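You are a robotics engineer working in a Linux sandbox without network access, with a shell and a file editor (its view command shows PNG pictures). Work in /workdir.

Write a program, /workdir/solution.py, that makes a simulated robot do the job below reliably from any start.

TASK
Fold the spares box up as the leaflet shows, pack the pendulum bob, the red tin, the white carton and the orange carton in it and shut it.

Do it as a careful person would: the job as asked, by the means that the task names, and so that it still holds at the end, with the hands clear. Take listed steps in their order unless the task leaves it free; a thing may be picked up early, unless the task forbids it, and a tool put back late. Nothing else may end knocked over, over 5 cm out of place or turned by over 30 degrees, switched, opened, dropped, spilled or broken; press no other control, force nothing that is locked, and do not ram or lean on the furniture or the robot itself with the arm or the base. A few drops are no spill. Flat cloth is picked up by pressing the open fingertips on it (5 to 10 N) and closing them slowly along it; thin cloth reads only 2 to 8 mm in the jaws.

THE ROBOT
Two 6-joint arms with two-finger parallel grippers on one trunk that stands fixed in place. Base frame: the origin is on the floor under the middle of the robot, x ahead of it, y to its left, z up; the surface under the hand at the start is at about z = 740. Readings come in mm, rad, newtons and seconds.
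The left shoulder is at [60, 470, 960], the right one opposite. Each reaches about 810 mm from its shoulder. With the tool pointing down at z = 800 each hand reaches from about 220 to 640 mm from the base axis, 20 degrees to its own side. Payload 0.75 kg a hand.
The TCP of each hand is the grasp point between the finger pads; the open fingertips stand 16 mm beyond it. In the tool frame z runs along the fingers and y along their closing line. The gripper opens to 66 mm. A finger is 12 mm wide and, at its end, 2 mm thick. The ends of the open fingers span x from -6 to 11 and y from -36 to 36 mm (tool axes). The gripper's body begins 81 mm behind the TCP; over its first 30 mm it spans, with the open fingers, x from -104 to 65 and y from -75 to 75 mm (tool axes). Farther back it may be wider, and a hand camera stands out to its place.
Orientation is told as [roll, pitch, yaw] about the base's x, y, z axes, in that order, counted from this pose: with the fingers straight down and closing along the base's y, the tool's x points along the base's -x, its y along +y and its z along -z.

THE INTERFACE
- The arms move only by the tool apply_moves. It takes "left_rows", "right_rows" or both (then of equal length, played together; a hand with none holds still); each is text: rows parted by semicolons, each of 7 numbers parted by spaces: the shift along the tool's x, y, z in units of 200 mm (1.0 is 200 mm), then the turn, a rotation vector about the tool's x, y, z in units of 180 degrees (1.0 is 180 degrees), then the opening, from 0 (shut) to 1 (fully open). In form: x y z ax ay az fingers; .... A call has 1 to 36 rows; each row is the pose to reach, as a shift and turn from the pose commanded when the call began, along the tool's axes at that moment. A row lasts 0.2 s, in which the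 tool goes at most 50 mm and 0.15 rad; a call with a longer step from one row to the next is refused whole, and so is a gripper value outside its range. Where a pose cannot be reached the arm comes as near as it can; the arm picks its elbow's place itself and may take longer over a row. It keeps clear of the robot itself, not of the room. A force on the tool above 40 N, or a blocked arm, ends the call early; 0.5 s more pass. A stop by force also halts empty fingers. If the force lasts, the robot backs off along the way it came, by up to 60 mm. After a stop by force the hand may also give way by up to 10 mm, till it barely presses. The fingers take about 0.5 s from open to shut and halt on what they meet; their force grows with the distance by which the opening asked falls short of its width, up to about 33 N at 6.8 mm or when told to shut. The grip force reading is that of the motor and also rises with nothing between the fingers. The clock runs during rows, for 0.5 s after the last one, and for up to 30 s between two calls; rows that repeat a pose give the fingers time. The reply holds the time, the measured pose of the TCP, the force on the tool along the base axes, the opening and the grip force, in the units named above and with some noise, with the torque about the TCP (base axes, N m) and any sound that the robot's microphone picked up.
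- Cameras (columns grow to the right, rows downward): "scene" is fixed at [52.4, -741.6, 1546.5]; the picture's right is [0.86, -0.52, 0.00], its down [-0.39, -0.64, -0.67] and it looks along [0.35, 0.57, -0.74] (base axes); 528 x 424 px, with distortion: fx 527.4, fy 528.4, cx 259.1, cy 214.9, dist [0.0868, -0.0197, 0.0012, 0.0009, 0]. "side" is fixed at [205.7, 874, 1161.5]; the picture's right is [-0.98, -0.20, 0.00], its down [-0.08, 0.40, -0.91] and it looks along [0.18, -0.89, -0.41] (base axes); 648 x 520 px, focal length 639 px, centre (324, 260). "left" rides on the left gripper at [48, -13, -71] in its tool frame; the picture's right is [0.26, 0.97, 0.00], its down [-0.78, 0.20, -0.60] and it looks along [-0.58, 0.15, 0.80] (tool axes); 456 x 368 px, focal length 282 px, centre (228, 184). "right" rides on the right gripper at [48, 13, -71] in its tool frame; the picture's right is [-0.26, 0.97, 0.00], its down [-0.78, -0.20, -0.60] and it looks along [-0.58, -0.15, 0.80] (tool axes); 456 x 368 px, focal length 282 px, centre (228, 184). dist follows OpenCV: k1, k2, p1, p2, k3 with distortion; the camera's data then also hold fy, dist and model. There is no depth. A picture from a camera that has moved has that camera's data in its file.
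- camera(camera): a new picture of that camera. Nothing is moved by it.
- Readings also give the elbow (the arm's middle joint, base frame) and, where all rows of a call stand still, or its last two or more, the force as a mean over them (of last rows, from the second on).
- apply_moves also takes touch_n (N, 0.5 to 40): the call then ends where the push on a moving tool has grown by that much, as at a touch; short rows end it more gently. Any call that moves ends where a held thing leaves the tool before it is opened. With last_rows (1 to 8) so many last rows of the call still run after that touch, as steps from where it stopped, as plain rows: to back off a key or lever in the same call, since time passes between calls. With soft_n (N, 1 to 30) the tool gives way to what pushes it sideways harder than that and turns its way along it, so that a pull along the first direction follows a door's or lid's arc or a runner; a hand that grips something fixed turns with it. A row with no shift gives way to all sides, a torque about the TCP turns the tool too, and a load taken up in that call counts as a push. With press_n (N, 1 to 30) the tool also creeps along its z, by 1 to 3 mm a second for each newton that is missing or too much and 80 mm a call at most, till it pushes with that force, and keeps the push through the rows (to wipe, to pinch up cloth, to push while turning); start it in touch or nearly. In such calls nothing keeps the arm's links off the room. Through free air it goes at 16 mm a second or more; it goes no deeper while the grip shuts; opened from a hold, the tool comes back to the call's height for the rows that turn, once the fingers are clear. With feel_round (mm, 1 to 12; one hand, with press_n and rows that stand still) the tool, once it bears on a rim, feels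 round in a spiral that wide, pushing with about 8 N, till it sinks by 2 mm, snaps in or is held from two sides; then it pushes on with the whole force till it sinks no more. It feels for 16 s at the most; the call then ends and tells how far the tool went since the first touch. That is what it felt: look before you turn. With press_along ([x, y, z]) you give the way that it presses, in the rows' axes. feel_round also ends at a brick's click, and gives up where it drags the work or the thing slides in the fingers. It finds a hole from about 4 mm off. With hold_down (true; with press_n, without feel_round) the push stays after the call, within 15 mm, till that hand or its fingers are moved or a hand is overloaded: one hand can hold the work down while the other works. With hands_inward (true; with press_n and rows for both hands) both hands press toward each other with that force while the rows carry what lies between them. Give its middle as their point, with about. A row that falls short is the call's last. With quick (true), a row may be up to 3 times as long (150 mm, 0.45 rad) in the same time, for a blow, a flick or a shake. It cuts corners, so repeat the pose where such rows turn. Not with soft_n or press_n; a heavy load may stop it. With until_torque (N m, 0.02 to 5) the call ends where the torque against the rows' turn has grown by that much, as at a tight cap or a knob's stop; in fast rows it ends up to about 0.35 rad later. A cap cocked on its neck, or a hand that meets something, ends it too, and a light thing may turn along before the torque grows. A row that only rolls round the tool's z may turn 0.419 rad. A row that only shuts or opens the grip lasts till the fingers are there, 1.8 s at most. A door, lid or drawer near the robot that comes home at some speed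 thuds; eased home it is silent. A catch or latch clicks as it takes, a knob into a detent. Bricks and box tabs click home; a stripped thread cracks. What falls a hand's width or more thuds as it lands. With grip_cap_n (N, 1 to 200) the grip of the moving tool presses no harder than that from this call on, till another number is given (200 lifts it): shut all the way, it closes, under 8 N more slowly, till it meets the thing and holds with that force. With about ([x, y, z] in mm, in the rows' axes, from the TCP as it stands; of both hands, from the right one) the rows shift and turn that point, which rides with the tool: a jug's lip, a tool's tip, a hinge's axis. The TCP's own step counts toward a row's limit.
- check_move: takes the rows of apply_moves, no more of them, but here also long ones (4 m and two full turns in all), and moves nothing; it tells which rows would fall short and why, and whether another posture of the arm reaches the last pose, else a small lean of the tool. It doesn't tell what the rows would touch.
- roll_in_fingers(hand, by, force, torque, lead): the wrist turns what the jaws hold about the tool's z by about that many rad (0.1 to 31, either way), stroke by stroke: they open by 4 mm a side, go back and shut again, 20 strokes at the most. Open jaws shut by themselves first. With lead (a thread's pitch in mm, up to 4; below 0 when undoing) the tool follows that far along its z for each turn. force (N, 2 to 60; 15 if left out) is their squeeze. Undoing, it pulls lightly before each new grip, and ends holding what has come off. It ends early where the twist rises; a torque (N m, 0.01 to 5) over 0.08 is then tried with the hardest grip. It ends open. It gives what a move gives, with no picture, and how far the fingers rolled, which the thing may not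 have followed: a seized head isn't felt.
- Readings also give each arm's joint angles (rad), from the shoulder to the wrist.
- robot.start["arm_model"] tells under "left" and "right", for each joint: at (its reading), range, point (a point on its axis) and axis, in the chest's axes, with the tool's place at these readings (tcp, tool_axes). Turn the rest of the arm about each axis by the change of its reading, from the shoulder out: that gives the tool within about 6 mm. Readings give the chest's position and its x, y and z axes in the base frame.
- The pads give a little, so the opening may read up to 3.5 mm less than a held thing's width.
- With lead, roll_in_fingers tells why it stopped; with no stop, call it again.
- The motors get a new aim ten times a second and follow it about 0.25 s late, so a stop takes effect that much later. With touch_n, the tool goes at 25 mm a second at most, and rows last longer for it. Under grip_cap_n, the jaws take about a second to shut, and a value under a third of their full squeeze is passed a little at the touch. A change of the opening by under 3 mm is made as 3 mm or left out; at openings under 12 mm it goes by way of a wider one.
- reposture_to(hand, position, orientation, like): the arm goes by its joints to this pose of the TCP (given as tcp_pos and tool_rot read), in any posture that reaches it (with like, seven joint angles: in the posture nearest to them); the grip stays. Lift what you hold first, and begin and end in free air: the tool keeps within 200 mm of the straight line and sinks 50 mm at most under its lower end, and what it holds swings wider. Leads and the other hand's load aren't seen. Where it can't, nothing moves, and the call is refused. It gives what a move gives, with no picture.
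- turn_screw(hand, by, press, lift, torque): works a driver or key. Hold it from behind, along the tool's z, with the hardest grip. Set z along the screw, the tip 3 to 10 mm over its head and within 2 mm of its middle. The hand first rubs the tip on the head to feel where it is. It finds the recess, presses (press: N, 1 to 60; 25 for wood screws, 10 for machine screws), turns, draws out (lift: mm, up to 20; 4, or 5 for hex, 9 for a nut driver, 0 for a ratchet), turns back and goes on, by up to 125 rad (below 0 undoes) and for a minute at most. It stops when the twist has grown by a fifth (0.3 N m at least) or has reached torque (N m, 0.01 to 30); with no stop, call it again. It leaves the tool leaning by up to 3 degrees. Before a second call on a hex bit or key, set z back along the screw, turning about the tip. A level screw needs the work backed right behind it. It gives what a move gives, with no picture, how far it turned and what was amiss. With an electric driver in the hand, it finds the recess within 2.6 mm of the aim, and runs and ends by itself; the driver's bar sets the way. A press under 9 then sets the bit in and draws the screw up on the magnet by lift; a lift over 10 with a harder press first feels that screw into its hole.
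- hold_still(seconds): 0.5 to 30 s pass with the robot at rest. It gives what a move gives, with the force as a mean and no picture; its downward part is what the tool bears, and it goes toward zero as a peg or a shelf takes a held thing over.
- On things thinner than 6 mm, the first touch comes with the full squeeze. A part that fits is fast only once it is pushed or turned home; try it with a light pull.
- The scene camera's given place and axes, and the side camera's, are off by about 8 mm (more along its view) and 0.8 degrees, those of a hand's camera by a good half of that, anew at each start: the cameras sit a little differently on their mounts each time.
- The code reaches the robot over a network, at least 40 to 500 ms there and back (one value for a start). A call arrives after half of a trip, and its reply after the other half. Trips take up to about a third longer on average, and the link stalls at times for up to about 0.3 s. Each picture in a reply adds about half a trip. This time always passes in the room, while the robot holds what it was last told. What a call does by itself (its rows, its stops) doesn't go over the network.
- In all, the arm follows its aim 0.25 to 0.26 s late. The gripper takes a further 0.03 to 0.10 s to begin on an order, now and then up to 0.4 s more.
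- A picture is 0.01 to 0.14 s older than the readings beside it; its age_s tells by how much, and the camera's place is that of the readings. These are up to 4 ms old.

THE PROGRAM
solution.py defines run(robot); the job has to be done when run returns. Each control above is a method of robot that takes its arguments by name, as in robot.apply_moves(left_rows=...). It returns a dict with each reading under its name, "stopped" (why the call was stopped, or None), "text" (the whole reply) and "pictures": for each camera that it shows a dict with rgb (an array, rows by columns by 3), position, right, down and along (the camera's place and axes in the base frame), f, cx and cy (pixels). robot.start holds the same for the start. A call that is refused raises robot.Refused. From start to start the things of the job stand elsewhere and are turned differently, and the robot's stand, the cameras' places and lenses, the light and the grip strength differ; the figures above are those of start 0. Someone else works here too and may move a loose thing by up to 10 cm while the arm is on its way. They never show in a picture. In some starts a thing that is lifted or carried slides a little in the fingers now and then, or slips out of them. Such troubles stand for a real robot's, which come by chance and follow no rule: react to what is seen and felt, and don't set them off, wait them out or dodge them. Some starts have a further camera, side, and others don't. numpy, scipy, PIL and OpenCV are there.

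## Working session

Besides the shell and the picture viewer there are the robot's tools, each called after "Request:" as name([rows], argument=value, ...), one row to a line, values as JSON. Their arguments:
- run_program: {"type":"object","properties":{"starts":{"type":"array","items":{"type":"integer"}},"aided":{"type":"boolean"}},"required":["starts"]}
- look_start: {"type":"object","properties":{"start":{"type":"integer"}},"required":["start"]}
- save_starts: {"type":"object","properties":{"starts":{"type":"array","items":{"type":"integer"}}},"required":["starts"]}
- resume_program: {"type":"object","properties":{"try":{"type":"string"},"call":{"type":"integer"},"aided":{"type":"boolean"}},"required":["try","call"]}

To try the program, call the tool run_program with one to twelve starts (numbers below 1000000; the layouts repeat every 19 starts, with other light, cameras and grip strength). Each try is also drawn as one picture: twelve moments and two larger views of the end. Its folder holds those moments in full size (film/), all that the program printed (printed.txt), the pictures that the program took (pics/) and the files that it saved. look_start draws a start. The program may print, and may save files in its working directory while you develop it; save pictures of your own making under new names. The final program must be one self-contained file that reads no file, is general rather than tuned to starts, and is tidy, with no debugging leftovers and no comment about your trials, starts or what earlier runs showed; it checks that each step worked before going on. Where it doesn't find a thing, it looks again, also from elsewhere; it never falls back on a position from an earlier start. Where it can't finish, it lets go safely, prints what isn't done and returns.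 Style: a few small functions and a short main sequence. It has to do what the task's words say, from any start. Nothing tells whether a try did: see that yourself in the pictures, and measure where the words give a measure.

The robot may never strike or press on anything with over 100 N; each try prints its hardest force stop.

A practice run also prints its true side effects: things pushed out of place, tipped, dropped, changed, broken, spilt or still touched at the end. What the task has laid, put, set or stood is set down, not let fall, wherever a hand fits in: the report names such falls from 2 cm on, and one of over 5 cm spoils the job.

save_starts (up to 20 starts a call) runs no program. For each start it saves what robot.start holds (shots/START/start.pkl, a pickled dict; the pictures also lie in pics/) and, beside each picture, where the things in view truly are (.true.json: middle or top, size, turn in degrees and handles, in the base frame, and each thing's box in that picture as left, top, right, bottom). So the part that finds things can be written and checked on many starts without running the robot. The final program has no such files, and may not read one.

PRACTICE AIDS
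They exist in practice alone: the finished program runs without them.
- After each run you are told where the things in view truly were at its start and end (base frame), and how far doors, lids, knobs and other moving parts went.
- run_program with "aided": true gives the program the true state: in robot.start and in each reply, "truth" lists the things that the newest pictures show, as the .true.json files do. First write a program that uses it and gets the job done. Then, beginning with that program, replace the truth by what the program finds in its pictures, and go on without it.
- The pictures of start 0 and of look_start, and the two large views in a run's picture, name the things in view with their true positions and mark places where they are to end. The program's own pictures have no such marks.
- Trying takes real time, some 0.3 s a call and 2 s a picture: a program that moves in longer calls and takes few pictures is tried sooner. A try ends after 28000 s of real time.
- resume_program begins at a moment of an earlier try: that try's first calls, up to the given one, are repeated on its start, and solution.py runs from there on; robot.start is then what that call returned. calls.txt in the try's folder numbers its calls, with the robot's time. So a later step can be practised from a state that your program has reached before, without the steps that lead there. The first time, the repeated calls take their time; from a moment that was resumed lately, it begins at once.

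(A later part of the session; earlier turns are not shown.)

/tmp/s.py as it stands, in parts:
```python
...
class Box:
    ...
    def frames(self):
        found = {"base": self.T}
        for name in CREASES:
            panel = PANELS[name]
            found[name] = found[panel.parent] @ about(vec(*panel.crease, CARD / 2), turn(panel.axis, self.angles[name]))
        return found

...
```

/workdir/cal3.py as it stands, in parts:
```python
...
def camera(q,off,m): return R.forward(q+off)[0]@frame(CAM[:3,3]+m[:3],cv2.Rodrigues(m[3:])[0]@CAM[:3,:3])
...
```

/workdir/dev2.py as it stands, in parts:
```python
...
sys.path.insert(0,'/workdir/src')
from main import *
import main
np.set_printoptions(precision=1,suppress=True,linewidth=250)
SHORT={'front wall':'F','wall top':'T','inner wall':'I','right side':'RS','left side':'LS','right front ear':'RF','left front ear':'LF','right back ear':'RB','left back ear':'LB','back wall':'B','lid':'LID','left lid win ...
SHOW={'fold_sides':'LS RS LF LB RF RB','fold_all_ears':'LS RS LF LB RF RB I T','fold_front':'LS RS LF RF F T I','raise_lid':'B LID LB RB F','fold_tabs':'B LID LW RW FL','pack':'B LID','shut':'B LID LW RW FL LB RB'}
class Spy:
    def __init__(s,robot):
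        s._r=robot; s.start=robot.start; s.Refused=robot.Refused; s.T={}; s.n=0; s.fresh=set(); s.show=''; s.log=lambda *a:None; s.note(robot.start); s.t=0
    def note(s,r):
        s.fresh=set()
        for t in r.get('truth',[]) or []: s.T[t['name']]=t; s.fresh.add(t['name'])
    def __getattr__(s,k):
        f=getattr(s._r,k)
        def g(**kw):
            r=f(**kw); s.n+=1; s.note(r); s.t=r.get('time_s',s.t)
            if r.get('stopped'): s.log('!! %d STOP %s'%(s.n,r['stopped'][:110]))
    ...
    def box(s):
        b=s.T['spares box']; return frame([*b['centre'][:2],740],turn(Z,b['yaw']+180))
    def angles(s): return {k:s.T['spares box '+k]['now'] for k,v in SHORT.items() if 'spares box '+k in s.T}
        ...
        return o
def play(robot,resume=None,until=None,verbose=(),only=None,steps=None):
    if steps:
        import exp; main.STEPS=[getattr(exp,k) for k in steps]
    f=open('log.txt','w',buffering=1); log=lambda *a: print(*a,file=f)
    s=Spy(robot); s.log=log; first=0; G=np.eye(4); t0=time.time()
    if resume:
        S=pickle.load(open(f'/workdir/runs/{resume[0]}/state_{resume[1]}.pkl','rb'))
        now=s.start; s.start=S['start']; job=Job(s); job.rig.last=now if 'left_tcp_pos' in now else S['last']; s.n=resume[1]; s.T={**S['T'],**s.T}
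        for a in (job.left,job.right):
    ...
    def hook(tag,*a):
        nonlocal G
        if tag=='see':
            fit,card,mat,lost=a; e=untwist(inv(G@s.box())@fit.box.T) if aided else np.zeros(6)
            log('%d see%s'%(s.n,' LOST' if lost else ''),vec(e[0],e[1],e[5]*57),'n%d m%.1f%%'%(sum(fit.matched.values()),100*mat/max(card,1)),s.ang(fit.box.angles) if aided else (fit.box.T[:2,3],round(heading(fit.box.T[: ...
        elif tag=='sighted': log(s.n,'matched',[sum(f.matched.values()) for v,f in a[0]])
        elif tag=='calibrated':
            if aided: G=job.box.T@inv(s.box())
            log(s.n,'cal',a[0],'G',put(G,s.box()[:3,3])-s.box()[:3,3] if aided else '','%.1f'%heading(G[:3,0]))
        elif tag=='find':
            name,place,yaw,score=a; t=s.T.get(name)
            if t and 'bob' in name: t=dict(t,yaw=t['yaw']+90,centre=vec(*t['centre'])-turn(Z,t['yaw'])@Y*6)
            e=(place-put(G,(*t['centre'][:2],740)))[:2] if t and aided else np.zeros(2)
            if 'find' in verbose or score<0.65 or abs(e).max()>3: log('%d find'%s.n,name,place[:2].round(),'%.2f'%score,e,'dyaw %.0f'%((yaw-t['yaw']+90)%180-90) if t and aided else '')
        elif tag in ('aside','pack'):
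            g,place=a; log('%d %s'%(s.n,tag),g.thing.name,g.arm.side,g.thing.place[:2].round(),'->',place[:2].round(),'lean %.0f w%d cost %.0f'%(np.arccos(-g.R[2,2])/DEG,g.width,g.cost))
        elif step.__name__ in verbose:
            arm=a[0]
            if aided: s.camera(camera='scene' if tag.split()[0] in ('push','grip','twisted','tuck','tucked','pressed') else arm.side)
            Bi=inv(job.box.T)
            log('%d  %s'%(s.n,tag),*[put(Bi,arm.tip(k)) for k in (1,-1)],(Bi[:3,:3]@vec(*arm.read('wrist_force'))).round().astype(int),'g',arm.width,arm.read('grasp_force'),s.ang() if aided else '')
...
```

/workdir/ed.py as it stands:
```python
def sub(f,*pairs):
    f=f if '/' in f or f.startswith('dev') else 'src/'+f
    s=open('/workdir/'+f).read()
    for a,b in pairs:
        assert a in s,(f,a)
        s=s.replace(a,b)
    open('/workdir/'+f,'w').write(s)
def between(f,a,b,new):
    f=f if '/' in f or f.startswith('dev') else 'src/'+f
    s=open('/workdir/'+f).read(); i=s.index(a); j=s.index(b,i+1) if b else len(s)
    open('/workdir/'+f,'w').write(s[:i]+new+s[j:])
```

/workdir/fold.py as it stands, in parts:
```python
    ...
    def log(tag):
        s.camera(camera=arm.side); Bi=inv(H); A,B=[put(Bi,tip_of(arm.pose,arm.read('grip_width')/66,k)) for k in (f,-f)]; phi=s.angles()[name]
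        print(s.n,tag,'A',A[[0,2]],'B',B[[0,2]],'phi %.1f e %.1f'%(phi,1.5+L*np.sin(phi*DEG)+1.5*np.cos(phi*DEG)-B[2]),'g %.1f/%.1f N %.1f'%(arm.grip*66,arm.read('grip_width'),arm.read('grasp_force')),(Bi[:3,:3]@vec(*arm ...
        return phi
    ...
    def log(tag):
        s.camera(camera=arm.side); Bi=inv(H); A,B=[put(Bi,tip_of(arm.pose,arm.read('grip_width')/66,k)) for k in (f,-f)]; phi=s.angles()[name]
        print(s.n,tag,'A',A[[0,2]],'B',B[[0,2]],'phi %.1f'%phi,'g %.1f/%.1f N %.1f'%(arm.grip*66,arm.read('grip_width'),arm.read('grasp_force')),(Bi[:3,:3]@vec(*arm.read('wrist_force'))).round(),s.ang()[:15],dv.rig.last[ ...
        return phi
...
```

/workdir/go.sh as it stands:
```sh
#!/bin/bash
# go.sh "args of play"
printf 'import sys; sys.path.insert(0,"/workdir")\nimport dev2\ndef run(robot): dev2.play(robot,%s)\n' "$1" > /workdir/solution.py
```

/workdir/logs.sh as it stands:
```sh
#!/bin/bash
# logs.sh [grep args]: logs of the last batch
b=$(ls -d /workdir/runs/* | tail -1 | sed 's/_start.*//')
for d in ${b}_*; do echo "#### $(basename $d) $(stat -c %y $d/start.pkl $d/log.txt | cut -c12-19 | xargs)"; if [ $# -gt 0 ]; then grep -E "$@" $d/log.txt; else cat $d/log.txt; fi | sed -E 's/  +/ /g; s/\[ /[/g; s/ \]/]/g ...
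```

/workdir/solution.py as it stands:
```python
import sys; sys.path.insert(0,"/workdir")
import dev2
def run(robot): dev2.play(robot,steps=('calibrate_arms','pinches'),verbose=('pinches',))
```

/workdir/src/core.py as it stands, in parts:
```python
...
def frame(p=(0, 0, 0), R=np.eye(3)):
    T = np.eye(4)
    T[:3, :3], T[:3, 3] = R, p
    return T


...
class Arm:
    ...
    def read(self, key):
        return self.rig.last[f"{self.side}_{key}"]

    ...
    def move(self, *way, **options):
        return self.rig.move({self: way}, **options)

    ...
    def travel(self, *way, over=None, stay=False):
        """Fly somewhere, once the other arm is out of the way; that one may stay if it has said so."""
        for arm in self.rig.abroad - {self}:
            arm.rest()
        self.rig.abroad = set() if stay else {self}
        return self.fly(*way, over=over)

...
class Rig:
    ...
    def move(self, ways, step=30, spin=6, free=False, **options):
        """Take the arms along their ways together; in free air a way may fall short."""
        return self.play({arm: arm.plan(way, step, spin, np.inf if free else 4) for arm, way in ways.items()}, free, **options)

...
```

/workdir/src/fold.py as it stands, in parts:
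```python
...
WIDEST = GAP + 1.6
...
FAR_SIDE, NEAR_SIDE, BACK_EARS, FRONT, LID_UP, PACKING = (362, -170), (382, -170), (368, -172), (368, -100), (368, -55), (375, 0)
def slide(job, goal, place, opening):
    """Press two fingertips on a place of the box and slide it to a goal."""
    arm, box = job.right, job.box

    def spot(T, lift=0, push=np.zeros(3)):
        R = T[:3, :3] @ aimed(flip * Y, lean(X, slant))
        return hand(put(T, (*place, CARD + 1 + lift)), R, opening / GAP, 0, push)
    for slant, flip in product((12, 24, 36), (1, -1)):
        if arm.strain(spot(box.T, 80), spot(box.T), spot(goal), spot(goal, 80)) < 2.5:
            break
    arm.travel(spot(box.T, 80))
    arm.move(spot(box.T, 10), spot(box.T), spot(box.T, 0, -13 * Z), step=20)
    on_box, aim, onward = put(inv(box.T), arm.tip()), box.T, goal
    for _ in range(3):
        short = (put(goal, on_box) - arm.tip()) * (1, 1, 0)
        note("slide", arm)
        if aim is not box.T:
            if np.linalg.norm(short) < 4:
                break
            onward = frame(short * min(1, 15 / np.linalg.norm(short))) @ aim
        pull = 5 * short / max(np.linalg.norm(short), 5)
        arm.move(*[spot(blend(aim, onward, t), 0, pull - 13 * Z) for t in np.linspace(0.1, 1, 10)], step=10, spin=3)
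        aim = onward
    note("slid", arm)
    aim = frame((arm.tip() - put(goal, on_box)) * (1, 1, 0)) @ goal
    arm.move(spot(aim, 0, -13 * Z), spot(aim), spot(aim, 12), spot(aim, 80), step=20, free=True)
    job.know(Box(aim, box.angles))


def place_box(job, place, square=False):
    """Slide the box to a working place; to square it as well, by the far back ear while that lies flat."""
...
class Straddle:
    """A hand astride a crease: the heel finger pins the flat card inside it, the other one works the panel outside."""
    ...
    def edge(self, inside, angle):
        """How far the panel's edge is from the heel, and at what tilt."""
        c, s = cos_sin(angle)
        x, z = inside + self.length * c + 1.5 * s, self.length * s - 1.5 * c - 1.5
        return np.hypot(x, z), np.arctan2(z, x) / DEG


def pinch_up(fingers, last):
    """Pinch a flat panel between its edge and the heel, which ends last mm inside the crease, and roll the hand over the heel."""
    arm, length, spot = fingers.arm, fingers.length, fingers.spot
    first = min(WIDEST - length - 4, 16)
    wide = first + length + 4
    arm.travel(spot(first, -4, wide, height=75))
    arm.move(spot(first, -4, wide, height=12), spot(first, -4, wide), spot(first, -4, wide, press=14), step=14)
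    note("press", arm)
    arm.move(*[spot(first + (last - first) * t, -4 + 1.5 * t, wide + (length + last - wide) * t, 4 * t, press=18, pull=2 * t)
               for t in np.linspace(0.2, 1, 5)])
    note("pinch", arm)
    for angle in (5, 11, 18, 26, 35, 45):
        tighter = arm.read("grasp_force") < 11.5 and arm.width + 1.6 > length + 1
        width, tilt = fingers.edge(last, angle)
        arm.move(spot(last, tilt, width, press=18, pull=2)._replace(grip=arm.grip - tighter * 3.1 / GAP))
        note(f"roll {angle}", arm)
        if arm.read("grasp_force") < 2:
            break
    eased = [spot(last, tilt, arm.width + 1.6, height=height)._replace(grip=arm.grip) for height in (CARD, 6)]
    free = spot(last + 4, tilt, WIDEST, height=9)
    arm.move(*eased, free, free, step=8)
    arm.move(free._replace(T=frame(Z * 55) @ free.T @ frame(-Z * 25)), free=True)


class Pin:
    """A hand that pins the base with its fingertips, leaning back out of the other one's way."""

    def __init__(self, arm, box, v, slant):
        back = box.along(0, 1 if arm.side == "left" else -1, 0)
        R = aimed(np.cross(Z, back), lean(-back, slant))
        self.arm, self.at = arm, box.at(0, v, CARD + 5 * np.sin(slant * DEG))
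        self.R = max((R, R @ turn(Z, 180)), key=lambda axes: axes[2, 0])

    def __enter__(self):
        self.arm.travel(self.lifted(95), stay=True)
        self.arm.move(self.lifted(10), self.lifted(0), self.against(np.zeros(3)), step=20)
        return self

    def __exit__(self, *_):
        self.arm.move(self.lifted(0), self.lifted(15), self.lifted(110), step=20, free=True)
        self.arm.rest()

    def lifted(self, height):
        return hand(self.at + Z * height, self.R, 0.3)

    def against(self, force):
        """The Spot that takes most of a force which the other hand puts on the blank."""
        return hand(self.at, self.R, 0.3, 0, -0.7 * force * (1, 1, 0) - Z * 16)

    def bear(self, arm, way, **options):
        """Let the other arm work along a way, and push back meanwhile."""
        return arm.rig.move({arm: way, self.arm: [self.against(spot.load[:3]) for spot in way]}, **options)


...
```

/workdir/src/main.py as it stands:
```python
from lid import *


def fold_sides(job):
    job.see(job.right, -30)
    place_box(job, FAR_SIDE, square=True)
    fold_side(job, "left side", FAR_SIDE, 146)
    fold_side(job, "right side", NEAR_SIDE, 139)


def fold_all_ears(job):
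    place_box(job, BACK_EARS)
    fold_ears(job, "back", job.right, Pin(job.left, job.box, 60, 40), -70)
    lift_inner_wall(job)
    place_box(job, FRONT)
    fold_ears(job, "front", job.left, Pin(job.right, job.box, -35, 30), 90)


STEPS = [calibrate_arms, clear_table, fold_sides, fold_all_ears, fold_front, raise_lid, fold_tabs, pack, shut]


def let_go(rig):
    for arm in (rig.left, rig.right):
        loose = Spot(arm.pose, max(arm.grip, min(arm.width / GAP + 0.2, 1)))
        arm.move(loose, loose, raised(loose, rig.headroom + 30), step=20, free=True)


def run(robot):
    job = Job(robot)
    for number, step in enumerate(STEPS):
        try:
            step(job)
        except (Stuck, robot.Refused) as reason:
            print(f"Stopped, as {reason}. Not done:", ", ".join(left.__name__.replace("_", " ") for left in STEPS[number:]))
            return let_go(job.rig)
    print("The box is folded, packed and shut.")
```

```bash
cd /workdir && python3 - <<'EOF'
from ed import *
between('fold.py',"def pinch_up(","class Pin",'''def pinch_up(fingers, last, pin=None):
    """Pinch a flat panel between its edge and the heel, which creeps on to last mm inside the crease, and roll the hand over the heel."""
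    arm, length, spot = fingers.arm, fingers.length, fingers.spot
    first, pull = min(WIDEST - length - 4, 16), 9 if pin else 2
    wide = first + length + 4
    arm.travel(spot(first, -4, wide, height=75))
    arm.move(spot(first, -4, wide, height=12), spot(first, -4, wide), spot(first, -4, wide, press=14), step=14)
    note("press", arm)
    bite = [spot(first - t, -4 + t / 2, length + first - t, 1.5, press=16, pull=pull * t / 3) for t in (1, 2, 3, 3)]
    roll = []
    for angle in (2, 5, 10, 16, 23, 30, 37, 45):
        inside = np.interp(angle, (0, 30), (first - 4, last))
        width, tilt = fingers.edge(inside, angle)
        roll.append(spot(inside, tilt, width, 3, press=16, pull=pull))
    pin.bear(arm, bite + roll, spin=8) if pin else arm.move(*bite, *roll, spin=8)
    note("rolled", arm)
    eased = [spot(last, tilt, arm.width + 1.6, height=height)._replace(grip=arm.grip) for height in (CARD, 6)]
    free = spot(last + 4, tilt, WIDEST, height=9)
    pin.bear(arm, [*eased, free, free], step=8) if pin else arm.move(*eased, free, free, step=8)
    arm.move(free._replace(T=frame(Z * 55) @ free.T @ frame(-Z * 25)), free=True)


''')
sub('fold.py',('''        note("slide", arm)\n''',''),('''    note("slid", arm)\n''',''))
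sub('dev2.py',("elif tag=='sighted': log(s.n,'matched',[sum(f.matched.values()) for v,f in a[0]])","elif tag=='sighted':\n            n=[sum(f.matched.values()) for v,f in a[0]]\n            if sum(k>100 for k in n)<6: log(s.n,'matched',n)"),
("log(s.n,'cal',a[0],'G'","log(s.n,'cal',len(a[0]),a[0].max().round(1),'G'"),
("if aided: s.camera(","if aided and pics: s.camera("),("steps=None)","steps=None,pics=False)"))
open('/workdir/exp.py','w').write('''from main import *
def pinches(job):
    job.see(job.right, -30)
    place_box(job, FAR_SIDE, square=True)
    for name,place,last,v in (("left side",FAR_SIDE,5,-20),("right side",NEAR_SIDE,5,-20)):
        place_box(job, place)
        with Pin(job.left, job.box, 60, 40) as pin:
            job.see(job.right, -60)
            pinch_up(Straddle(job.right, job.box, name), last, pin)
        job.see(job.right, v, {name: (0, 20, 44)})
    place_box(job, BACK_EARS)
    pinch_up(Straddle(job.right, job.box, "inner wall"), 3)
    job.see(job.right, 60, {"inner wall": (0, 12, 44)})
pinches.show='LS RS I T'
''')
EOF
./go.sh "steps=('calibrate_arms','pinches'),verbose=('pinches',)"
```

```text
(no output)
```

Request:
run_program(starts=[12,10,1], aided=true)

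```text
start 12: the program ran to its end; ended at 257 s after 125 calls; force stops 1, the hardest at 40 N; side effects: none; picture: runs/088_start12/film.png
truly, at the start (base frame, mm): spares box middle [488.0, -257.0, 741.0], turned 170.0 degrees; pendulum bob middle [566.0, 93.0, 749.0], turned -121.0 degrees; spares box inside top [487.0, -259.0, 743.0], turned 170.0 degrees; red tin middle [328.0, 61.0, 749.0], turned 9.0 degrees; white carton middle [455.0, 196.0, 749.0], turned 66.0 degrees; orange carton middle [589.0, -19.0, 750.0], turned 165.0 degrees; pendulum spider middle [502.0, 280.0, 765.0], turned -92.0 degrees; spares box right front ear middle [398.0, -128.0, 741.0], turned to -0.0 degrees (shut 90.0, open 0.0); spares box right side middle [378.0, -238.0, 741.0], turned to 0.0 degrees (shut 90.0, open 0.0); spares box front wall middle [507.0, -148.0, 741.0], turned to -0.0 degrees (shut 90.0, open 0.0); spares box wall top middle [512.0, -120.0, 741.0], turned to -0.0 degrees (shut 90.0, open 0.0); spares box inner wall middle [516.0, -93.0, 741.0], turned to 0.0 degrees (shut 90.0, open 0.0); spares box right back ear middle [359.0, -347.0, 741.0], turned to 0.0 degrees (shut 90.0, open 0.0); spares box back wall middle [469.0, -367.0, 741.0], turned to -0.0 degrees (shut 90.0, open 0.0); spares box left front ear middle [616.0, -166.0, 741.0], turned to -0.0 degrees (shut 90.0, open 0.0); gilt bezel ring middle [670.0, 345.0, 748.0], turned -90.0 degrees
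truly, at the end (base frame, mm): spares box middle [367.0, -178.0, 742.0], turned 172.0 degrees; pendulum bob middle [566.0, 93.0, 749.0], turned -121.0 degrees; spares box inside top [367.0, -179.0, 743.0], turned 172.0 degrees; red tin middle [328.0, 61.0, 749.0], turned 9.0 degrees; white carton middle [455.0, 196.0, 749.0], turned 66.0 degrees; orange carton middle [589.0, -19.0, 750.0], turned 165.0 degrees; spares box right side middle [258.0, -163.0, 750.0], turned to 19.4 degrees (shut 90.0, open 0.0); spares box back wall middle [352.0, -288.0, 742.0], turned to 0.0 degrees (shut 90.0, open 0.0); spares box right back ear middle [244.0, -273.0, 750.0], turned to 0.0 degrees (shut 90.0, open 0.0); spares box front wall middle [382.0, -67.0, 742.0], turned to -0.2 degrees (shut 90.0, open 0.0); spares box right front ear middle [273.0, -52.0, 750.0], turned to 0.0 degrees (shut 90.0, open 0.0); spares box left side middle [477.0, -192.0, 742.0], turned to 0.9 degrees (shut 90.0, open 0.0); spares box wall top middle [385.0, -40.0, 742.0], turned to 0.4 degrees (shut 90.0, open 0.0); pendulum spider middle [502.0, 280.0, 765.0], turned -92.0 degrees; spares box inner wall middle [389.0, -13.0, 742.0], turned to 0.9 degrees (shut 90.0, open 0.0); spares box left back ear middle [463.0, -302.0, 742.0], turned to 0.2 degrees (shut 90.0, open 0.0)
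truly, parts that move: spares box right front ear turns from 90 (shut) to 0 (open) degrees: -0 at the start, -0 to 0.1 on the way, 0 at the end; spares box right side turns from 90 (shut) to 0 (open) degrees: 0 at the start, 0 to 19.4 on the way, 19.4 at the end; spares box front wall turns from 90 (shut) to 0 (open) degrees: -0 at the start, -0.2 to 0.3 on the way, -0.2 at the end; spares box wall top turns from 90 (shut) to 0 (open) degrees: -0 at the start, -0 to 0.4 on the way, 0.4 at the end; spares box inner wall turns from 90 (shut) to 0 (open) degrees: 0 at the start, 0 to 0.9 on the way, 0.9 at the end; spares box right back ear turns from 90 (shut) to 0 (open) degrees: 0 at the start, 0 to 0.1 on the way, 0 at the end; spares box back wall turns from 90 (shut) to 0 (open) degrees: -0 at the start, -0 to 0.2 on the way, 0 at the end; spares box left front ear turns from 90 (shut) to 0 (open) degrees: -0 at the start, -0 to 0.2 on the way, 0.2 at the end

start 10: the program ran to its end; ended at 276 s after 125 calls; force stops 0; side effects: none; picture: runs/088_start10/film.png
truly, at the start (base frame, mm): spares box middle [401.0, -394.0, 741.0], turned 145.0 degrees; pendulum bob middle [571.0, -166.0, 749.0], turned 122.0 degrees; spares box inside top [400.0, -395.0, 743.0], turned 145.0 degrees; red tin middle [492.0, -25.0, 749.0], turned 122.0 degrees; white carton middle [353.0, 233.0, 749.0], turned 93.0 degrees; orange carton middle [323.0, 72.0, 750.0], turned -86.0 degrees; spares box back wall middle [337.0, -485.0, 741.0], turned to -0.0 degrees (shut 90.0, open 0.0); spares box right side middle [311.0, -330.0, 741.0], turned to 0.0 degrees (shut 90.0, open 0.0); spares box left side middle [492.0, -458.0, 741.0], turned to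 0.0 degrees (shut 90.0, open 0.0); spares box right back ear middle [247.0, -420.0, 741.0], turned to 0.0 degrees (shut 90.0, open 0.0); spares box front wall middle [466.0, -303.0, 741.0], turned to -0.0 degrees (shut 90.0, open 0.0); spares box left back ear middle [428.0, -548.0, 741.0], turned to 0.0 degrees (shut 90.0, open 0.0); pendulum spider middle [452.0, 180.0, 765.0], turned -92.0 degrees; spares box wall top middle [482.0, -280.0, 741.0], turned to -0.0 degrees (shut 90.0, open 0.0); spares box right front ear middle [376.0, -238.0, 741.0], turned to -0.0 degrees (shut 90.0, open 0.0); spares box left front ear middle [557.0, -366.0, 741.0], turned to -0.0 degrees (shut 90.0, open 0.0)
truly, at the end (base frame, mm): spares box middle [371.0, -174.0, 742.0], turned 178.0 degrees; pendulum bob middle [571.0, -166.0, 749.0], turned 122.0 degrees; spares box inside top [371.0, -176.0, 743.0], turned 178.0 degrees; red tin middle [498.0, -6.0, 749.0], turned 122.0 degrees; white carton middle [353.0, 233.0, 749.0], turned 93.0 degrees; orange carton middle [323.0, 72.0, 750.0], turned -86.0 degrees; spares box right side middle [261.0, -170.0, 749.0], turned to 18.2 degrees (shut 90.0, open 0.0); spares box front wall middle [376.0, -63.0, 742.0], turned to -0.2 degrees (shut 90.0, open 0.0); spares box back wall middle [366.0, -285.0, 742.0], turned to 0.0 degrees (shut 90.0, open 0.0); spares box right back ear middle [257.0, -280.0, 749.0], turned to 0.2 degrees (shut 90.0, open 0.0); spares box right front ear middle [266.0, -57.0, 749.0], turned to 0.0 degrees (shut 90.0, open 0.0); spares box left side middle [482.0, -179.0, 742.0], turned to 1.1 degrees (shut 90.0, open 0.0); spares box wall top middle [377.0, -35.0, 742.0], turned to 0.4 degrees (shut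 90.0, open 0.0); hour two tile middle [510.0, 420.0, 745.0], turned -95.0 degrees; spares box inner wall middle [378.0, -8.0, 742.0], turned to 0.2 degrees (shut 90.0, open 0.0); spares box left back ear middle [477.0, -290.0, 742.0], turned to 0.1 degrees (shut 90.0, open 0.0)
truly, parts that move: spares box back wall turns from 90 (shut) to 0 (open) degrees: -0 at the start, -0 to 0.1 on the way, 0 at the end; spares box right side turns from 90 (shut) to 0 (open) degrees: 0 at the start, 0 to 45.4 on the way, 18.2 at the end; spares box left side turns from 90 (shut) to 0 (open) degrees: 0 at the start, 0 to 1.2 on the way, 1.1 at the end; spares box right back ear turns from 90 (shut) to 0 (open) degrees: 0 at the start, 0 to 0.2 on the way, 0.2 at the end; spares box front wall turns from 90 (shut) to 0 (open) degrees: -0 at the start, -0.2 to 0.2 on the way, -0.2 at the end; spares box left back ear turns from 90 (shut) to 0 (open) degrees: 0 at the start, 0 to 0.1 on the way, 0.1 at the end; spares box wall top turns from 90 (shut) to 0 (open) degrees: -0 at the start, -0 to 0.4 on the way, 0.4 at the end; spares box right front ear turns from 90 (shut) to 0 (open) degrees: -0 at the start, -0 to -0 on the way, 0 at the end

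start 1: the program ran to its end; ended at 299 s after 130 calls; force stops 0; side effects: none; picture: runs/088_start1/film.png
truly, at the start (base frame, mm): spares box middle [284.0, -177.0, 741.0], turned 170.0 degrees; pendulum bob middle [260.0, 118.0, 749.0], turned 139.0 degrees; spares box inside top [284.0, -179.0, 743.0], turned 170.0 degrees; red tin middle [515.0, 25.0, 749.0], turned 68.0 degrees; white carton middle [407.0, 439.0, 749.0], turned -94.0 degrees; orange carton middle [442.0, 173.0, 750.0], turned 11.0 degrees; pendulum spider middle [402.0, 330.0, 765.0], turned -92.0 degrees; spares box front wall middle [303.0, -68.0, 741.0], turned to -0.0 degrees (shut 90.0, open 0.0); spares box wall top middle [308.0, -40.0, 741.0], turned to -0.0 degrees (shut 90.0, open 0.0); spares box right front ear middle [194.0, -47.0, 741.0], turned to -0.0 degrees (shut 90.0, open 0.0); spares box inner wall middle [313.0, -13.0, 741.0], turned to -0.0 degrees (shut 90.0, open 0.0); spares box right side middle [174.0, -158.0, 741.0], turned to 0.0 degrees (shut 90.0, open 0.0); spares box left front ear middle [413.0, -86.0, 741.0], turned to -0.0 degrees (shut 90.0, open 0.0); spares box left side middle [393.0, -197.0, 741.0], turned to 0.0 degrees (shut 90.0, open 0.0); spares box back wall middle [264.0, -287.0, 741.0], turned to -0.0 degrees (shut 90.0, open 0.0); spares box right back ear middle [155.0, -267.0, 741.0], turned to 0.0 degrees (shut 90.0, open 0.0)
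truly, at the end (base frame, mm): spares box middle [371.0, -176.0, 742.0], turned 174.0 degrees; pendulum bob middle [260.0, 118.0, 749.0], turned 139.0 degrees; spares box inside top [370.0, -178.0, 743.0], turned 174.0 degrees; red tin middle [515.0, 25.0, 749.0], turned 68.0 degrees; white carton middle [407.0, 439.0, 749.0], turned -94.0 degrees; orange carton middle [442.0, 173.0, 750.0], turned 11.0 degrees; pendulum spider middle [402.0, 330.0, 765.0], turned -92.0 degrees; spares box right side middle [261.0, -166.0, 747.0], turned to 13.0 degrees (shut 90.0, open 0.0); spares box front wall middle [382.0, -66.0, 742.0], turned to -0.4 degrees (shut 90.0, open 0.0); spares box back wall middle [360.0, -287.0, 742.0], turned to 0.0 degrees (shut 90.0, open 0.0); spares box right front ear middle [272.0, -54.0, 747.0], turned to 0.1 degrees (shut 90.0, open 0.0); spares box right back ear middle [250.0, -276.0, 747.0], turned to 0.0 degrees (shut 90.0, open 0.0); spares box wall top middle [384.0, -38.0, 741.0], turned to 0.3 degrees (shut 90.0, open 0.0); spares box left side middle [481.0, -187.0, 742.0], turned to 1.3 degrees (shut 90.0, open 0.0); spares box inner wall middle [387.0, -11.0, 746.0], turned to 11.1 degrees (shut 90.0, open 0.0); spares box left front ear middle [492.0, -75.0, 742.0], turned to 0.0 degrees (shut 90.0, open 0.0)
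truly, parts that move: spares box front wall turns from 90 (shut) to 0 (open) degrees: -0 at the start, -0.4 to 0.1 on the way, -0.4 at the end; spares box wall top turns from 90 (shut) to 0 (open) degrees: -0 at the start, -0 to 10.4 on the way, 0.3 at the end; spares box right front ear turns from 90 (shut) to 0 (open) degrees: -0 at the start, -0 to 0.2 on the way, 0.1 at the end; spares box inner wall turns from 90 (shut) to 0 (open) degrees: -0 at the start, -0 to 32.4 on the way, 11.1 at the end; spares box right side turns from 90 (shut) to 0 (open) degrees: 0 at the start, 0 to 13 on the way, 13 at the end; spares box left front ear turns from 90 (shut) to 0 (open) degrees: -0 at the start, -0 to -0 on the way, 0 at the end; spares box left side turns from 90 (shut) to 0 (open) degrees: 0 at the start, -0.1 to 1.3 on the way, 1.3 at the end; spares box back wall turns from 90 (shut) to 0 (open) degrees: -0 at the start, -0 to 0.2 on the way, 0 at the end
```

```bash
cd /workdir && ./logs.sh -A1 --no-group-separator 'rolled|STOP|STUCK|Error'
```

```text
#### 088_start1 01:49:26 01:53:16
79 rolled [83.6 -28.8 2.9] [122.6 -35.7 32.5] [4 -2 16] g 47.8 0.1 box 358 -169 -6 | LS=1
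87 see [0.4 -0.7 0.4] n384 m0.1% box 358 -168 -6 | LS=1
105 rolled [-111.1 -32.6 30.9] [-73.1 -32.7 2.9] [-11 -7 12] g 45.5 0.1 box 379 -169 -6 | RS=13 LS=1
113 see [-0. -1.4 0.] n352 m0.1% box 380 -169 -6 | RS=13 LS=1
124 rolled [3.3 173.8 34.] [3.8 137.1 4.1] [3 5 8] g 45.8 3.9 box 371 -174 -6 | T=10 I=32 RS=13 LS=1
130 see [-0.5 -0.6 0.3] n275 m0.1% box 371 -176 -6 | I=11(-4) RS=13 LS=1
#### 088_start10 01:49:26 01:53:04
73 rolled [80. -29.4 5.4] [119.5 -36.2 35.3] [3 -3 16] g 48.4 0.1 box 365 -171 -3 | LS=1
81 see [-1.9 0.4 0.3] n381 m0.1% box 365 -171 -3 | LS=1
99 rolled [-121.5 -30.4 36.6] [-79.4 -29.5 4.5] [-18 -11 25] g 51.4 8.3 box 380 -169 -3 | RS=45 LS=1
107 see [-1.9 -0. 0.] n366 m0.0% box 382 -170 -2 | RS=18 LS=1
119 rolled [2.5 173.3 33.5] [2.7 139.3 5.6] [0 -2 15] g 42.3 0.0 box 372 -170 -2 | RS=18 LS=1
125 see [-1.8 1.1 -0.] n298 m0.1% box 371 -174 -2 | RS=18 LS=1
#### 088_start12 01:49:30 01:52:54
!! 72 STOP row 11 (right hand): the force on the tool passed its limit at 40 N 
72 rolled [78.7 -34.7 4.2] [128.9 -35.7 14.8] [-9 -7 2] g 49.7 0.1 box 360 -172 -8 |
80 see [3.8 0.4 -0.6] n220 m0.0% box 359 -171 -8 | LS=1(-3)
!! 98 STOP row 12 (right hand): the held thing left the tool
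!! 99 STOP row 1 (right hand): the held thing left the tool
100 rolled [-116.3 -31. 31.5] [-79. -30.9 3.4] [-12 -5 14] g 45.1 0.1 box 376 -170 -8 | RS=19
108 see [1.3 0.8 0.4] n207 m0.0% box 377 -170 -8 | RS=19(-4)
119 rolled [0.4 172.3 31.1] [1.1 136.9 2.4] [3 2 10] g 44.0 0.1 box 367 -176 -7 | RS=19
125 see [3.3 1.2 0.6] n180 m0.1% box 367 -178 -8 | RS=19
```

```bash
cd /workdir && python3 - <<'EOF'
from ed import *
sub('dev2.py',("        elif tag=='calibrated':","""        elif tag=='dbg':
            a[0](s,log,lambda: Box(job.box.T,s.angles()),G)
        elif tag=='calibrated':"""))
open('/workdir/exp.py','w').write('''from main import *
def probe(fingers,tag):
    arm=fingers.arm
    def f(s,log,box,G):
        s.camera(camera=arm.side); B=Box(G@s.box(),s.angles()); sg=np.sign(PANELS[fingers.name].crease[0])
        o=put(inv(B.frames()[fingers.name]),arm.tip(-fingers.heel)); h=put(inv(B.T),arm.tip(fingers.heel)); F=vec(*arm.read('wrist_force'))
        log('%s th%.1f tip %.1f %.1f heel %.1f %.1f w%.1f/%.1f N%.1f F%.0f,%.0f x%d'%(tag,B.angles[fingers.name],sg*o[0],o[2],sg*h[0],h[2],arm.width,arm.grip*66,arm.read('grasp_force'),F@fingers.out,F[2],B.T[0,3]))
    note('dbg',f)
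def pinch1(fingers,pin,last=5,pull=9):
    arm, length, spot = fingers.arm, fingers.length, fingers.spot
    first= min(WIDEST - length - 4, 16)
    wide = first + length + 4
    arm.travel(spot(first, -4, wide, height=75))
    arm.move(spot(first, -4, wide, height=12), spot(first, -4, wide), spot(first, -4, wide, press=14), step=14)
    probe(fingers,'press')
    bite = [spot(first - t, -4 + t / 2, length + first - t, 1.5, press=16, pull=pull * t / 3) for t in (1, 2, 3, 3)]
    pin.bear(arm,bite); probe(fingers,'bite')
    for angle in (2, 5, 8,11,14,17,20,24,28,33,39,45):
        inside = np.interp(angle, (0, 30), (first - 4, last))
        width, tilt = fingers.edge(inside, angle)
        pin.bear(arm,[spot(inside, tilt, width, 3, press=16, pull=pull)]); probe(fingers,angle)
        if arm.read('grasp_force')<1: break
    eased = [spot(last, tilt, arm.width + 1.6, height=height)._replace(grip=arm.grip) for height in (CARD, 6)]
    free = spot(last + 4, tilt, WIDEST, height=9)
    pin.bear(arm, [*eased, free, free], step=8)
    arm.move(free._replace(T=frame(Z * 55) @ free.T @ frame(-Z * 25)), free=True)
def pinches(job):
    job.see(job.right, -30)
    place_box(job, FAR_SIDE, square=True)
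    for name,place,last,v in (("left side",FAR_SIDE,5,-20),("right side",NEAR_SIDE,5,-20)):
        place_box(job, place)
        with Pin(job.left, job.box, 60, 40) as pin:
            job.see(job.right, -60)
            pinch1(Straddle(job.right, job.box, name), pin)
pinches.show='LS RS I T'
''')
EOF
./go.sh "steps=('calibrate_arms','pinches'),resume=('088_start10',40)"; ls runs/088_start10/state*
```

```text
runs/088_start10/state_125.pkl
runs/088_start10/state_40.pkl
```

Request:
resume_program(try="088_start10", call=40, aided=true)

```text
start 10: the program ran to its end; ended at 218 s after 67 calls; force stops 0; side effects: none; picture: runs/089_start10/film.png
truly, at the start (base frame, mm): spares box middle [401.0, -394.0, 741.0], turned 145.0 degrees; pendulum bob middle [571.0, -166.0, 749.0], turned 122.0 degrees; spares box inside top [400.0, -395.0, 743.0], turned 145.0 degrees; red tin middle [492.0, -25.0, 749.0], turned 122.0 degrees; white carton middle [353.0, 233.0, 749.0], turned 93.0 degrees; orange carton middle [323.0, 72.0, 750.0], turned -86.0 degrees; spares box back wall middle [337.0, -485.0, 741.0], turned to -0.0 degrees (shut 90.0, open 0.0); spares box right side middle [311.0, -330.0, 741.0], turned to 0.0 degrees (shut 90.0, open 0.0); spares box left side middle [492.0, -458.0, 741.0], turned to 0.0 degrees (shut 90.0, open 0.0); spares box right back ear middle [247.0, -420.0, 741.0], turned to 0.0 degrees (shut 90.0, open 0.0); spares box front wall middle [466.0, -303.0, 741.0], turned to -0.0 degrees (shut 90.0, open 0.0); spares box left back ear middle [428.0, -548.0, 741.0], turned to 0.0 degrees (shut 90.0, open 0.0); pendulum spider middle [452.0, 180.0, 765.0], turned -92.0 degrees; spares box wall top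 middle [482.0, -280.0, 741.0], turned to -0.0 degrees (shut 90.0, open 0.0); spares box right front ear middle [376.0, -238.0, 741.0], turned to -0.0 degrees (shut 90.0, open 0.0); spares box left front ear middle [557.0, -366.0, 741.0], turned to -0.0 degrees (shut 90.0, open 0.0)
truly, at the end (base frame, mm): spares box middle [382.0, -169.0, 742.0], turned 180.0 degrees; pendulum bob middle [571.0, -166.0, 749.0], turned 122.0 degrees; spares box inside top [382.0, -171.0, 743.0], turned 180.0 degrees; red tin middle [501.0, 0.0, 749.0], turned 123.0 degrees; white carton middle [353.0, 233.0, 749.0], turned 93.0 degrees; orange carton middle [323.0, 72.0, 750.0], turned -86.0 degrees; spares box right side middle [271.0, -169.0, 742.0], turned to 0.1 degrees (shut 90.0, open 0.0); spares box right back ear middle [271.0, -280.0, 742.0], turned to 0.2 degrees (shut 90.0, open 0.0); spares box right front ear middle [272.0, -57.0, 742.0], turned to 0.0 degrees (shut 90.0, open 0.0); spares box back wall middle [382.0, -281.0, 742.0], turned to -0.0 degrees (shut 90.0, open 0.0); spares box front wall middle [383.0, -58.0, 742.0], turned to 0.1 degrees (shut 90.0, open 0.0); spares box wall top middle [383.0, -30.0, 742.0], turned to 0.0 degrees (shut 90.0, open 0.0); spares box right lid wing middle [280.0, -390.0, 742.0], turned to 0.0 degrees (shut 90.0, open 0.0); spares box inner wall middle [383.0, -3.0, 742.0], turned to 0.0 degrees (shut 90.0, open 0.0); spares box left side middle [493.0, -170.0, 742.0], turned to 0.1 degrees (shut 90.0, open 0.0); spares box lid middle [381.0, -387.0, 741.0], turned to 0.0 degrees (shut 90.0, open 0.0)
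truly, parts that move: spares box back wall turns from 90 (shut) to 0 (open) degrees: -0 at the start, -0 to 0.1 on the way, -0 at the end; spares box right side turns from 90 (shut) to 0 (open) degrees: 0 at the start, 0 to 0.1 on the way, 0.1 at the end; spares box left side turns from 90 (shut) to 0 (open) degrees: 0 at the start, 0 to 0.1 on the way, 0.1 at the end; spares box right back ear turns from 90 (shut) to 0 (open) degrees: 0 at the start, 0 to 0.2 on the way, 0.2 at the end; spares box front wall turns from 90 (shut) to 0 (open) degrees: -0 at the start, -0 to 0.2 on the way, 0.1 at the end; spares box left back ear turns from 90 (shut) to 0 (open) degrees: 0 at the start, 0 to 0.3 on the way, 0.2 at the end; spares box wall top turns from 90 (shut) to 0 (open) degrees: -0 at the start, -0 to -0 on the way, 0 at the end; spares box right front ear turns from 90 (shut) to 0 (open) degrees: -0 at the start, -0 to -0 on the way, 0 at the end
```

```bash
cd /workdir && ./logs.sh -v see
```

```text
#### 089_start10 01:55:04 01:57:05
press th0.0 tip 139.6 0.9 heel 74.3 5.2 w63.8/66.0 N0.1 F-5,21 x360
bite th0.1 tip 135.9 1.6 heel 79.0 4.2 w55.4/57.5 N0.1 F19,13 x360
2 th0.1 tip 136.1 2.3 heel 79.2 4.3 w55.4/54.7 N0.1 F17,14 x360
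press th0.1 tip 141.9 1.1 heel 74.5 5.8 w66.0/66.0 N0.0 F5,29 x383
bite th0.1 tip 139.1 1.1 heel 81.7 3.6 w55.8/57.5 N0.1 F15,22 x384
2 th0.1 tip 138.7 2.3 heel 81.6 3.9 w55.6/54.7 N0.0 F17,22 x384
== pinches done at call 107, 217 s, real 121 s cpu 4
ALL DONE
```

```bash
cd /workdir && python3 - <<'EOF'
from ed import *
between('/exp.py',"    bite = [","    eased",'''    last=7
    pin.bear(arm,[spot(first + (last - first) * t, -4 + 1.5 * t, wide + (length + last - wide) * t, 4 * t, press=18, pull=5 * t) for t in np.linspace(0.2, 1, 5)]); probe(fingers,'bite')
    for angle in (0,2, 6,11,16,21,27,35,45):
        tighter = arm.read("grasp_force") < 15 and arm.width + 1.6 > length + 3
        width, tilt = fingers.edge(last, angle)
        pin.bear(arm,[spot(last, max(tilt,-2.5), width, press=18, pull=12)._replace(grip=arm.grip - tighter * 3.1 / GAP)]); probe(fingers,angle)
        if arm.read('grasp_force')<1 and angle>5: break
''')
EOF
./go.sh "steps=('calibrate_arms','pinches'),resume=('088_start10',40)"
```

```text
(no output)
```

Request:
resume_program(try="088_start10", call=40, aided=true)

```text
start 10: the program ran to its end; ended at 235 s after 94 calls; force stops 1, the hardest at 40 N; side effects: none; picture: runs/090_start10/film.png
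truly, at the start (base frame, mm): spares box middle [401.0, -394.0, 741.0], turned 145.0 degrees; pendulum bob middle [571.0, -166.0, 749.0], turned 122.0 degrees; spares box inside top [400.0, -395.0, 743.0], turned 145.0 degrees; red tin middle [492.0, -25.0, 749.0], turned 122.0 degrees; white carton middle [353.0, 233.0, 749.0], turned 93.0 degrees; orange carton middle [323.0, 72.0, 750.0], turned -86.0 degrees; spares box back wall middle [337.0, -485.0, 741.0], turned to -0.0 degrees (shut 90.0, open 0.0); spares box right side middle [311.0, -330.0, 741.0], turned to 0.0 degrees (shut 90.0, open 0.0); spares box left side middle [492.0, -458.0, 741.0], turned to 0.0 degrees (shut 90.0, open 0.0); spares box right back ear middle [247.0, -420.0, 741.0], turned to 0.0 degrees (shut 90.0, open 0.0); spares box front wall middle [466.0, -303.0, 741.0], turned to -0.0 degrees (shut 90.0, open 0.0); spares box left back ear middle [428.0, -548.0, 741.0], turned to 0.0 degrees (shut 90.0, open 0.0); pendulum spider middle [452.0, 180.0, 765.0], turned -92.0 degrees; spares box wall top middle [482.0, -280.0, 741.0], turned to -0.0 degrees (shut 90.0, open 0.0); spares box right front ear middle [376.0, -238.0, 741.0], turned to -0.0 degrees (shut 90.0, open 0.0); spares box left front ear middle [557.0, -366.0, 741.0], turned to -0.0 degrees (shut 90.0, open 0.0)
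truly, at the end (base frame, mm): spares box middle [381.0, -170.0, 741.0], turned 177.0 degrees; pendulum bob middle [571.0, -166.0, 749.0], turned 122.0 degrees; spares box inside top [381.0, -171.0, 743.0], turned 177.0 degrees; red tin middle [498.0, -5.0, 749.0], turned 122.0 degrees; white carton middle [353.0, 233.0, 749.0], turned 93.0 degrees; orange carton middle [323.0, 72.0, 750.0], turned -86.0 degrees; spares box right side middle [270.0, -164.0, 743.0], turned to 4.5 degrees (shut 90.0, open 0.0); spares box right back ear middle [265.0, -274.0, 744.0], turned to 0.2 degrees (shut 90.0, open 0.0); spares box back wall middle [375.0, -281.0, 741.0], turned to 0.0 degrees (shut 90.0, open 0.0); spares box right front ear middle [276.0, -51.0, 743.0], turned to 0.0 degrees (shut 90.0, open 0.0); spares box front wall middle [387.0, -59.0, 742.0], turned to 0.2 degrees (shut 90.0, open 0.0); spares box wall top middle [389.0, -31.0, 742.0], turned to 0.0 degrees (shut 90.0, open 0.0); spares box right lid wing middle [269.0, -384.0, 742.0], turned to 0.0 degrees (shut 90.0, open 0.0); spares box left side middle [492.0, -176.0, 746.0], turned to 11.5 degrees (shut 90.0, open 0.0); spares box inner wall middle [390.0, -3.0, 742.0], turned to 0.0 degrees (shut 90.0, open 0.0); spares box lid middle [370.0, -387.0, 741.0], turned to -0.0 degrees (shut 90.0, open 0.0)
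truly, parts that move: spares box back wall turns from 90 (shut) to 0 (open) degrees: -0 at the start, -0 to 0.2 on the way, 0 at the end; spares box right side turns from 90 (shut) to 0 (open) degrees: 0 at the start, 0 to 19.8 on the way, 4.5 at the end; spares box left side turns from 90 (shut) to 0 (open) degrees: 0 at the start, 0 to 31.6 on the way, 11.5 at the end; spares box right back ear turns from 90 (shut) to 0 (open) degrees: 0 at the start, 0 to 0.2 on the way, 0.2 at the end; spares box front wall turns from 90 (shut) to 0 (open) degrees: -0 at the start, -0 to 0.2 on the way, 0.2 at the end; spares box left back ear turns from 90 (shut) to 0 (open) degrees: 0 at the start, 0 to 0.2 on the way, 0.1 at the end; spares box wall top turns from 90 (shut) to 0 (open) degrees: -0 at the start, -0 to -0 on the way, 0 at the end; spares box right front ear turns from 90 (shut) to 0 (open) degrees: -0 at the start, -0 to -0 on the way, 0 at the end
```

```bash
cd /workdir && ./logs.sh -v see
```

```text
#### 090_start10 01:58:44 02:01:34
press th0.1 tip 138.5 1.6 heel 73.6 5.9 w63.4/66.0 N0.1 F-5,21 x365
bite th0.1 tip 134.0 1.7 heel 79.5 4.4 w52.9/50.9 N6.1 F11,15 x366
0 th0.1 tip 134.5 1.2 heel 80.4 3.9 w52.6/47.8 N12.7 F19,12 x365
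2 th1.2 tip 133.7 1.5 heel 82.6 4.1 w49.6/44.7 N12.0 F21,14 x365
6 th4.6 tip 133.1 1.2 heel 81.9 3.8 w49.5/44.7 N11.5 F21,12 x365
11 th9.1 tip 134.6 1.4 heel 83.3 4.1 w49.4/44.7 N11.1 F21,12 x364
16 th13.7 tip 133.4 1.6 heel 82.0 3.9 w49.2/44.7 N11.0 F20,12 x364
21 th18.4 tip 134.0 2.5 heel 82.2 4.8 w49.0/44.7 N10.4 F20,13 x364
27 th24.0 tip 134.1 2.1 heel 82.3 4.2 w48.8/44.7 N10.1 F16,15 x364
35 th31.6 tip 134.0 2.7 heel 82.0 4.4 w48.4/44.7 N9.3 F12,15 x364
45 th11.5 tip 126.2 23.5 heel 84.8 4.9 w43.2/44.7 N0.0 F12,12 x364
press th0.1 tip 139.0 0.8 heel 71.8 5.6 w65.8/66.0 N0.2 F7,28 x381
bite th0.6 tip 137.6 0.5 heel 81.7 3.2 w54.3/50.9 N7.2 F13,24 x381
0 th0.6 tip 137.4 0.5 heel 81.8 3.2 w54.1/47.8 N15.0 F16,27 x381
2 th1.5 tip 137.0 1.2 heel 81.3 3.9 w54.1/47.8 N14.2 F19,26 x381
6 th5.3 tip 137.2 0.6 heel 81.6 3.5 w53.9/44.7 N23.3 F20,25 x381
11 th10.0 tip 137.6 0.7 heel 82.0 3.9 w53.7/44.7 N23.0 F21,29 x382
16 th14.8 tip 138.0 0.5 heel 82.3 4.0 w53.5/44.7 N22.6 F21,27 x382
21 th19.8 tip 137.9 -0.1 heel 82.4 3.6 w53.1/44.7 N21.5 F24,29 x382
!! 129 STOP row 1 (right hand): the force on the tool passed its limit at 40 N 
27 th4.5 tip 136.6 15.6 heel 82.7 4.6 w53.1/44.7 N0.0 F-2,1 x382
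== pinches done at call 134, 235 s, real 170 s cpu 4
ALL DONE
```

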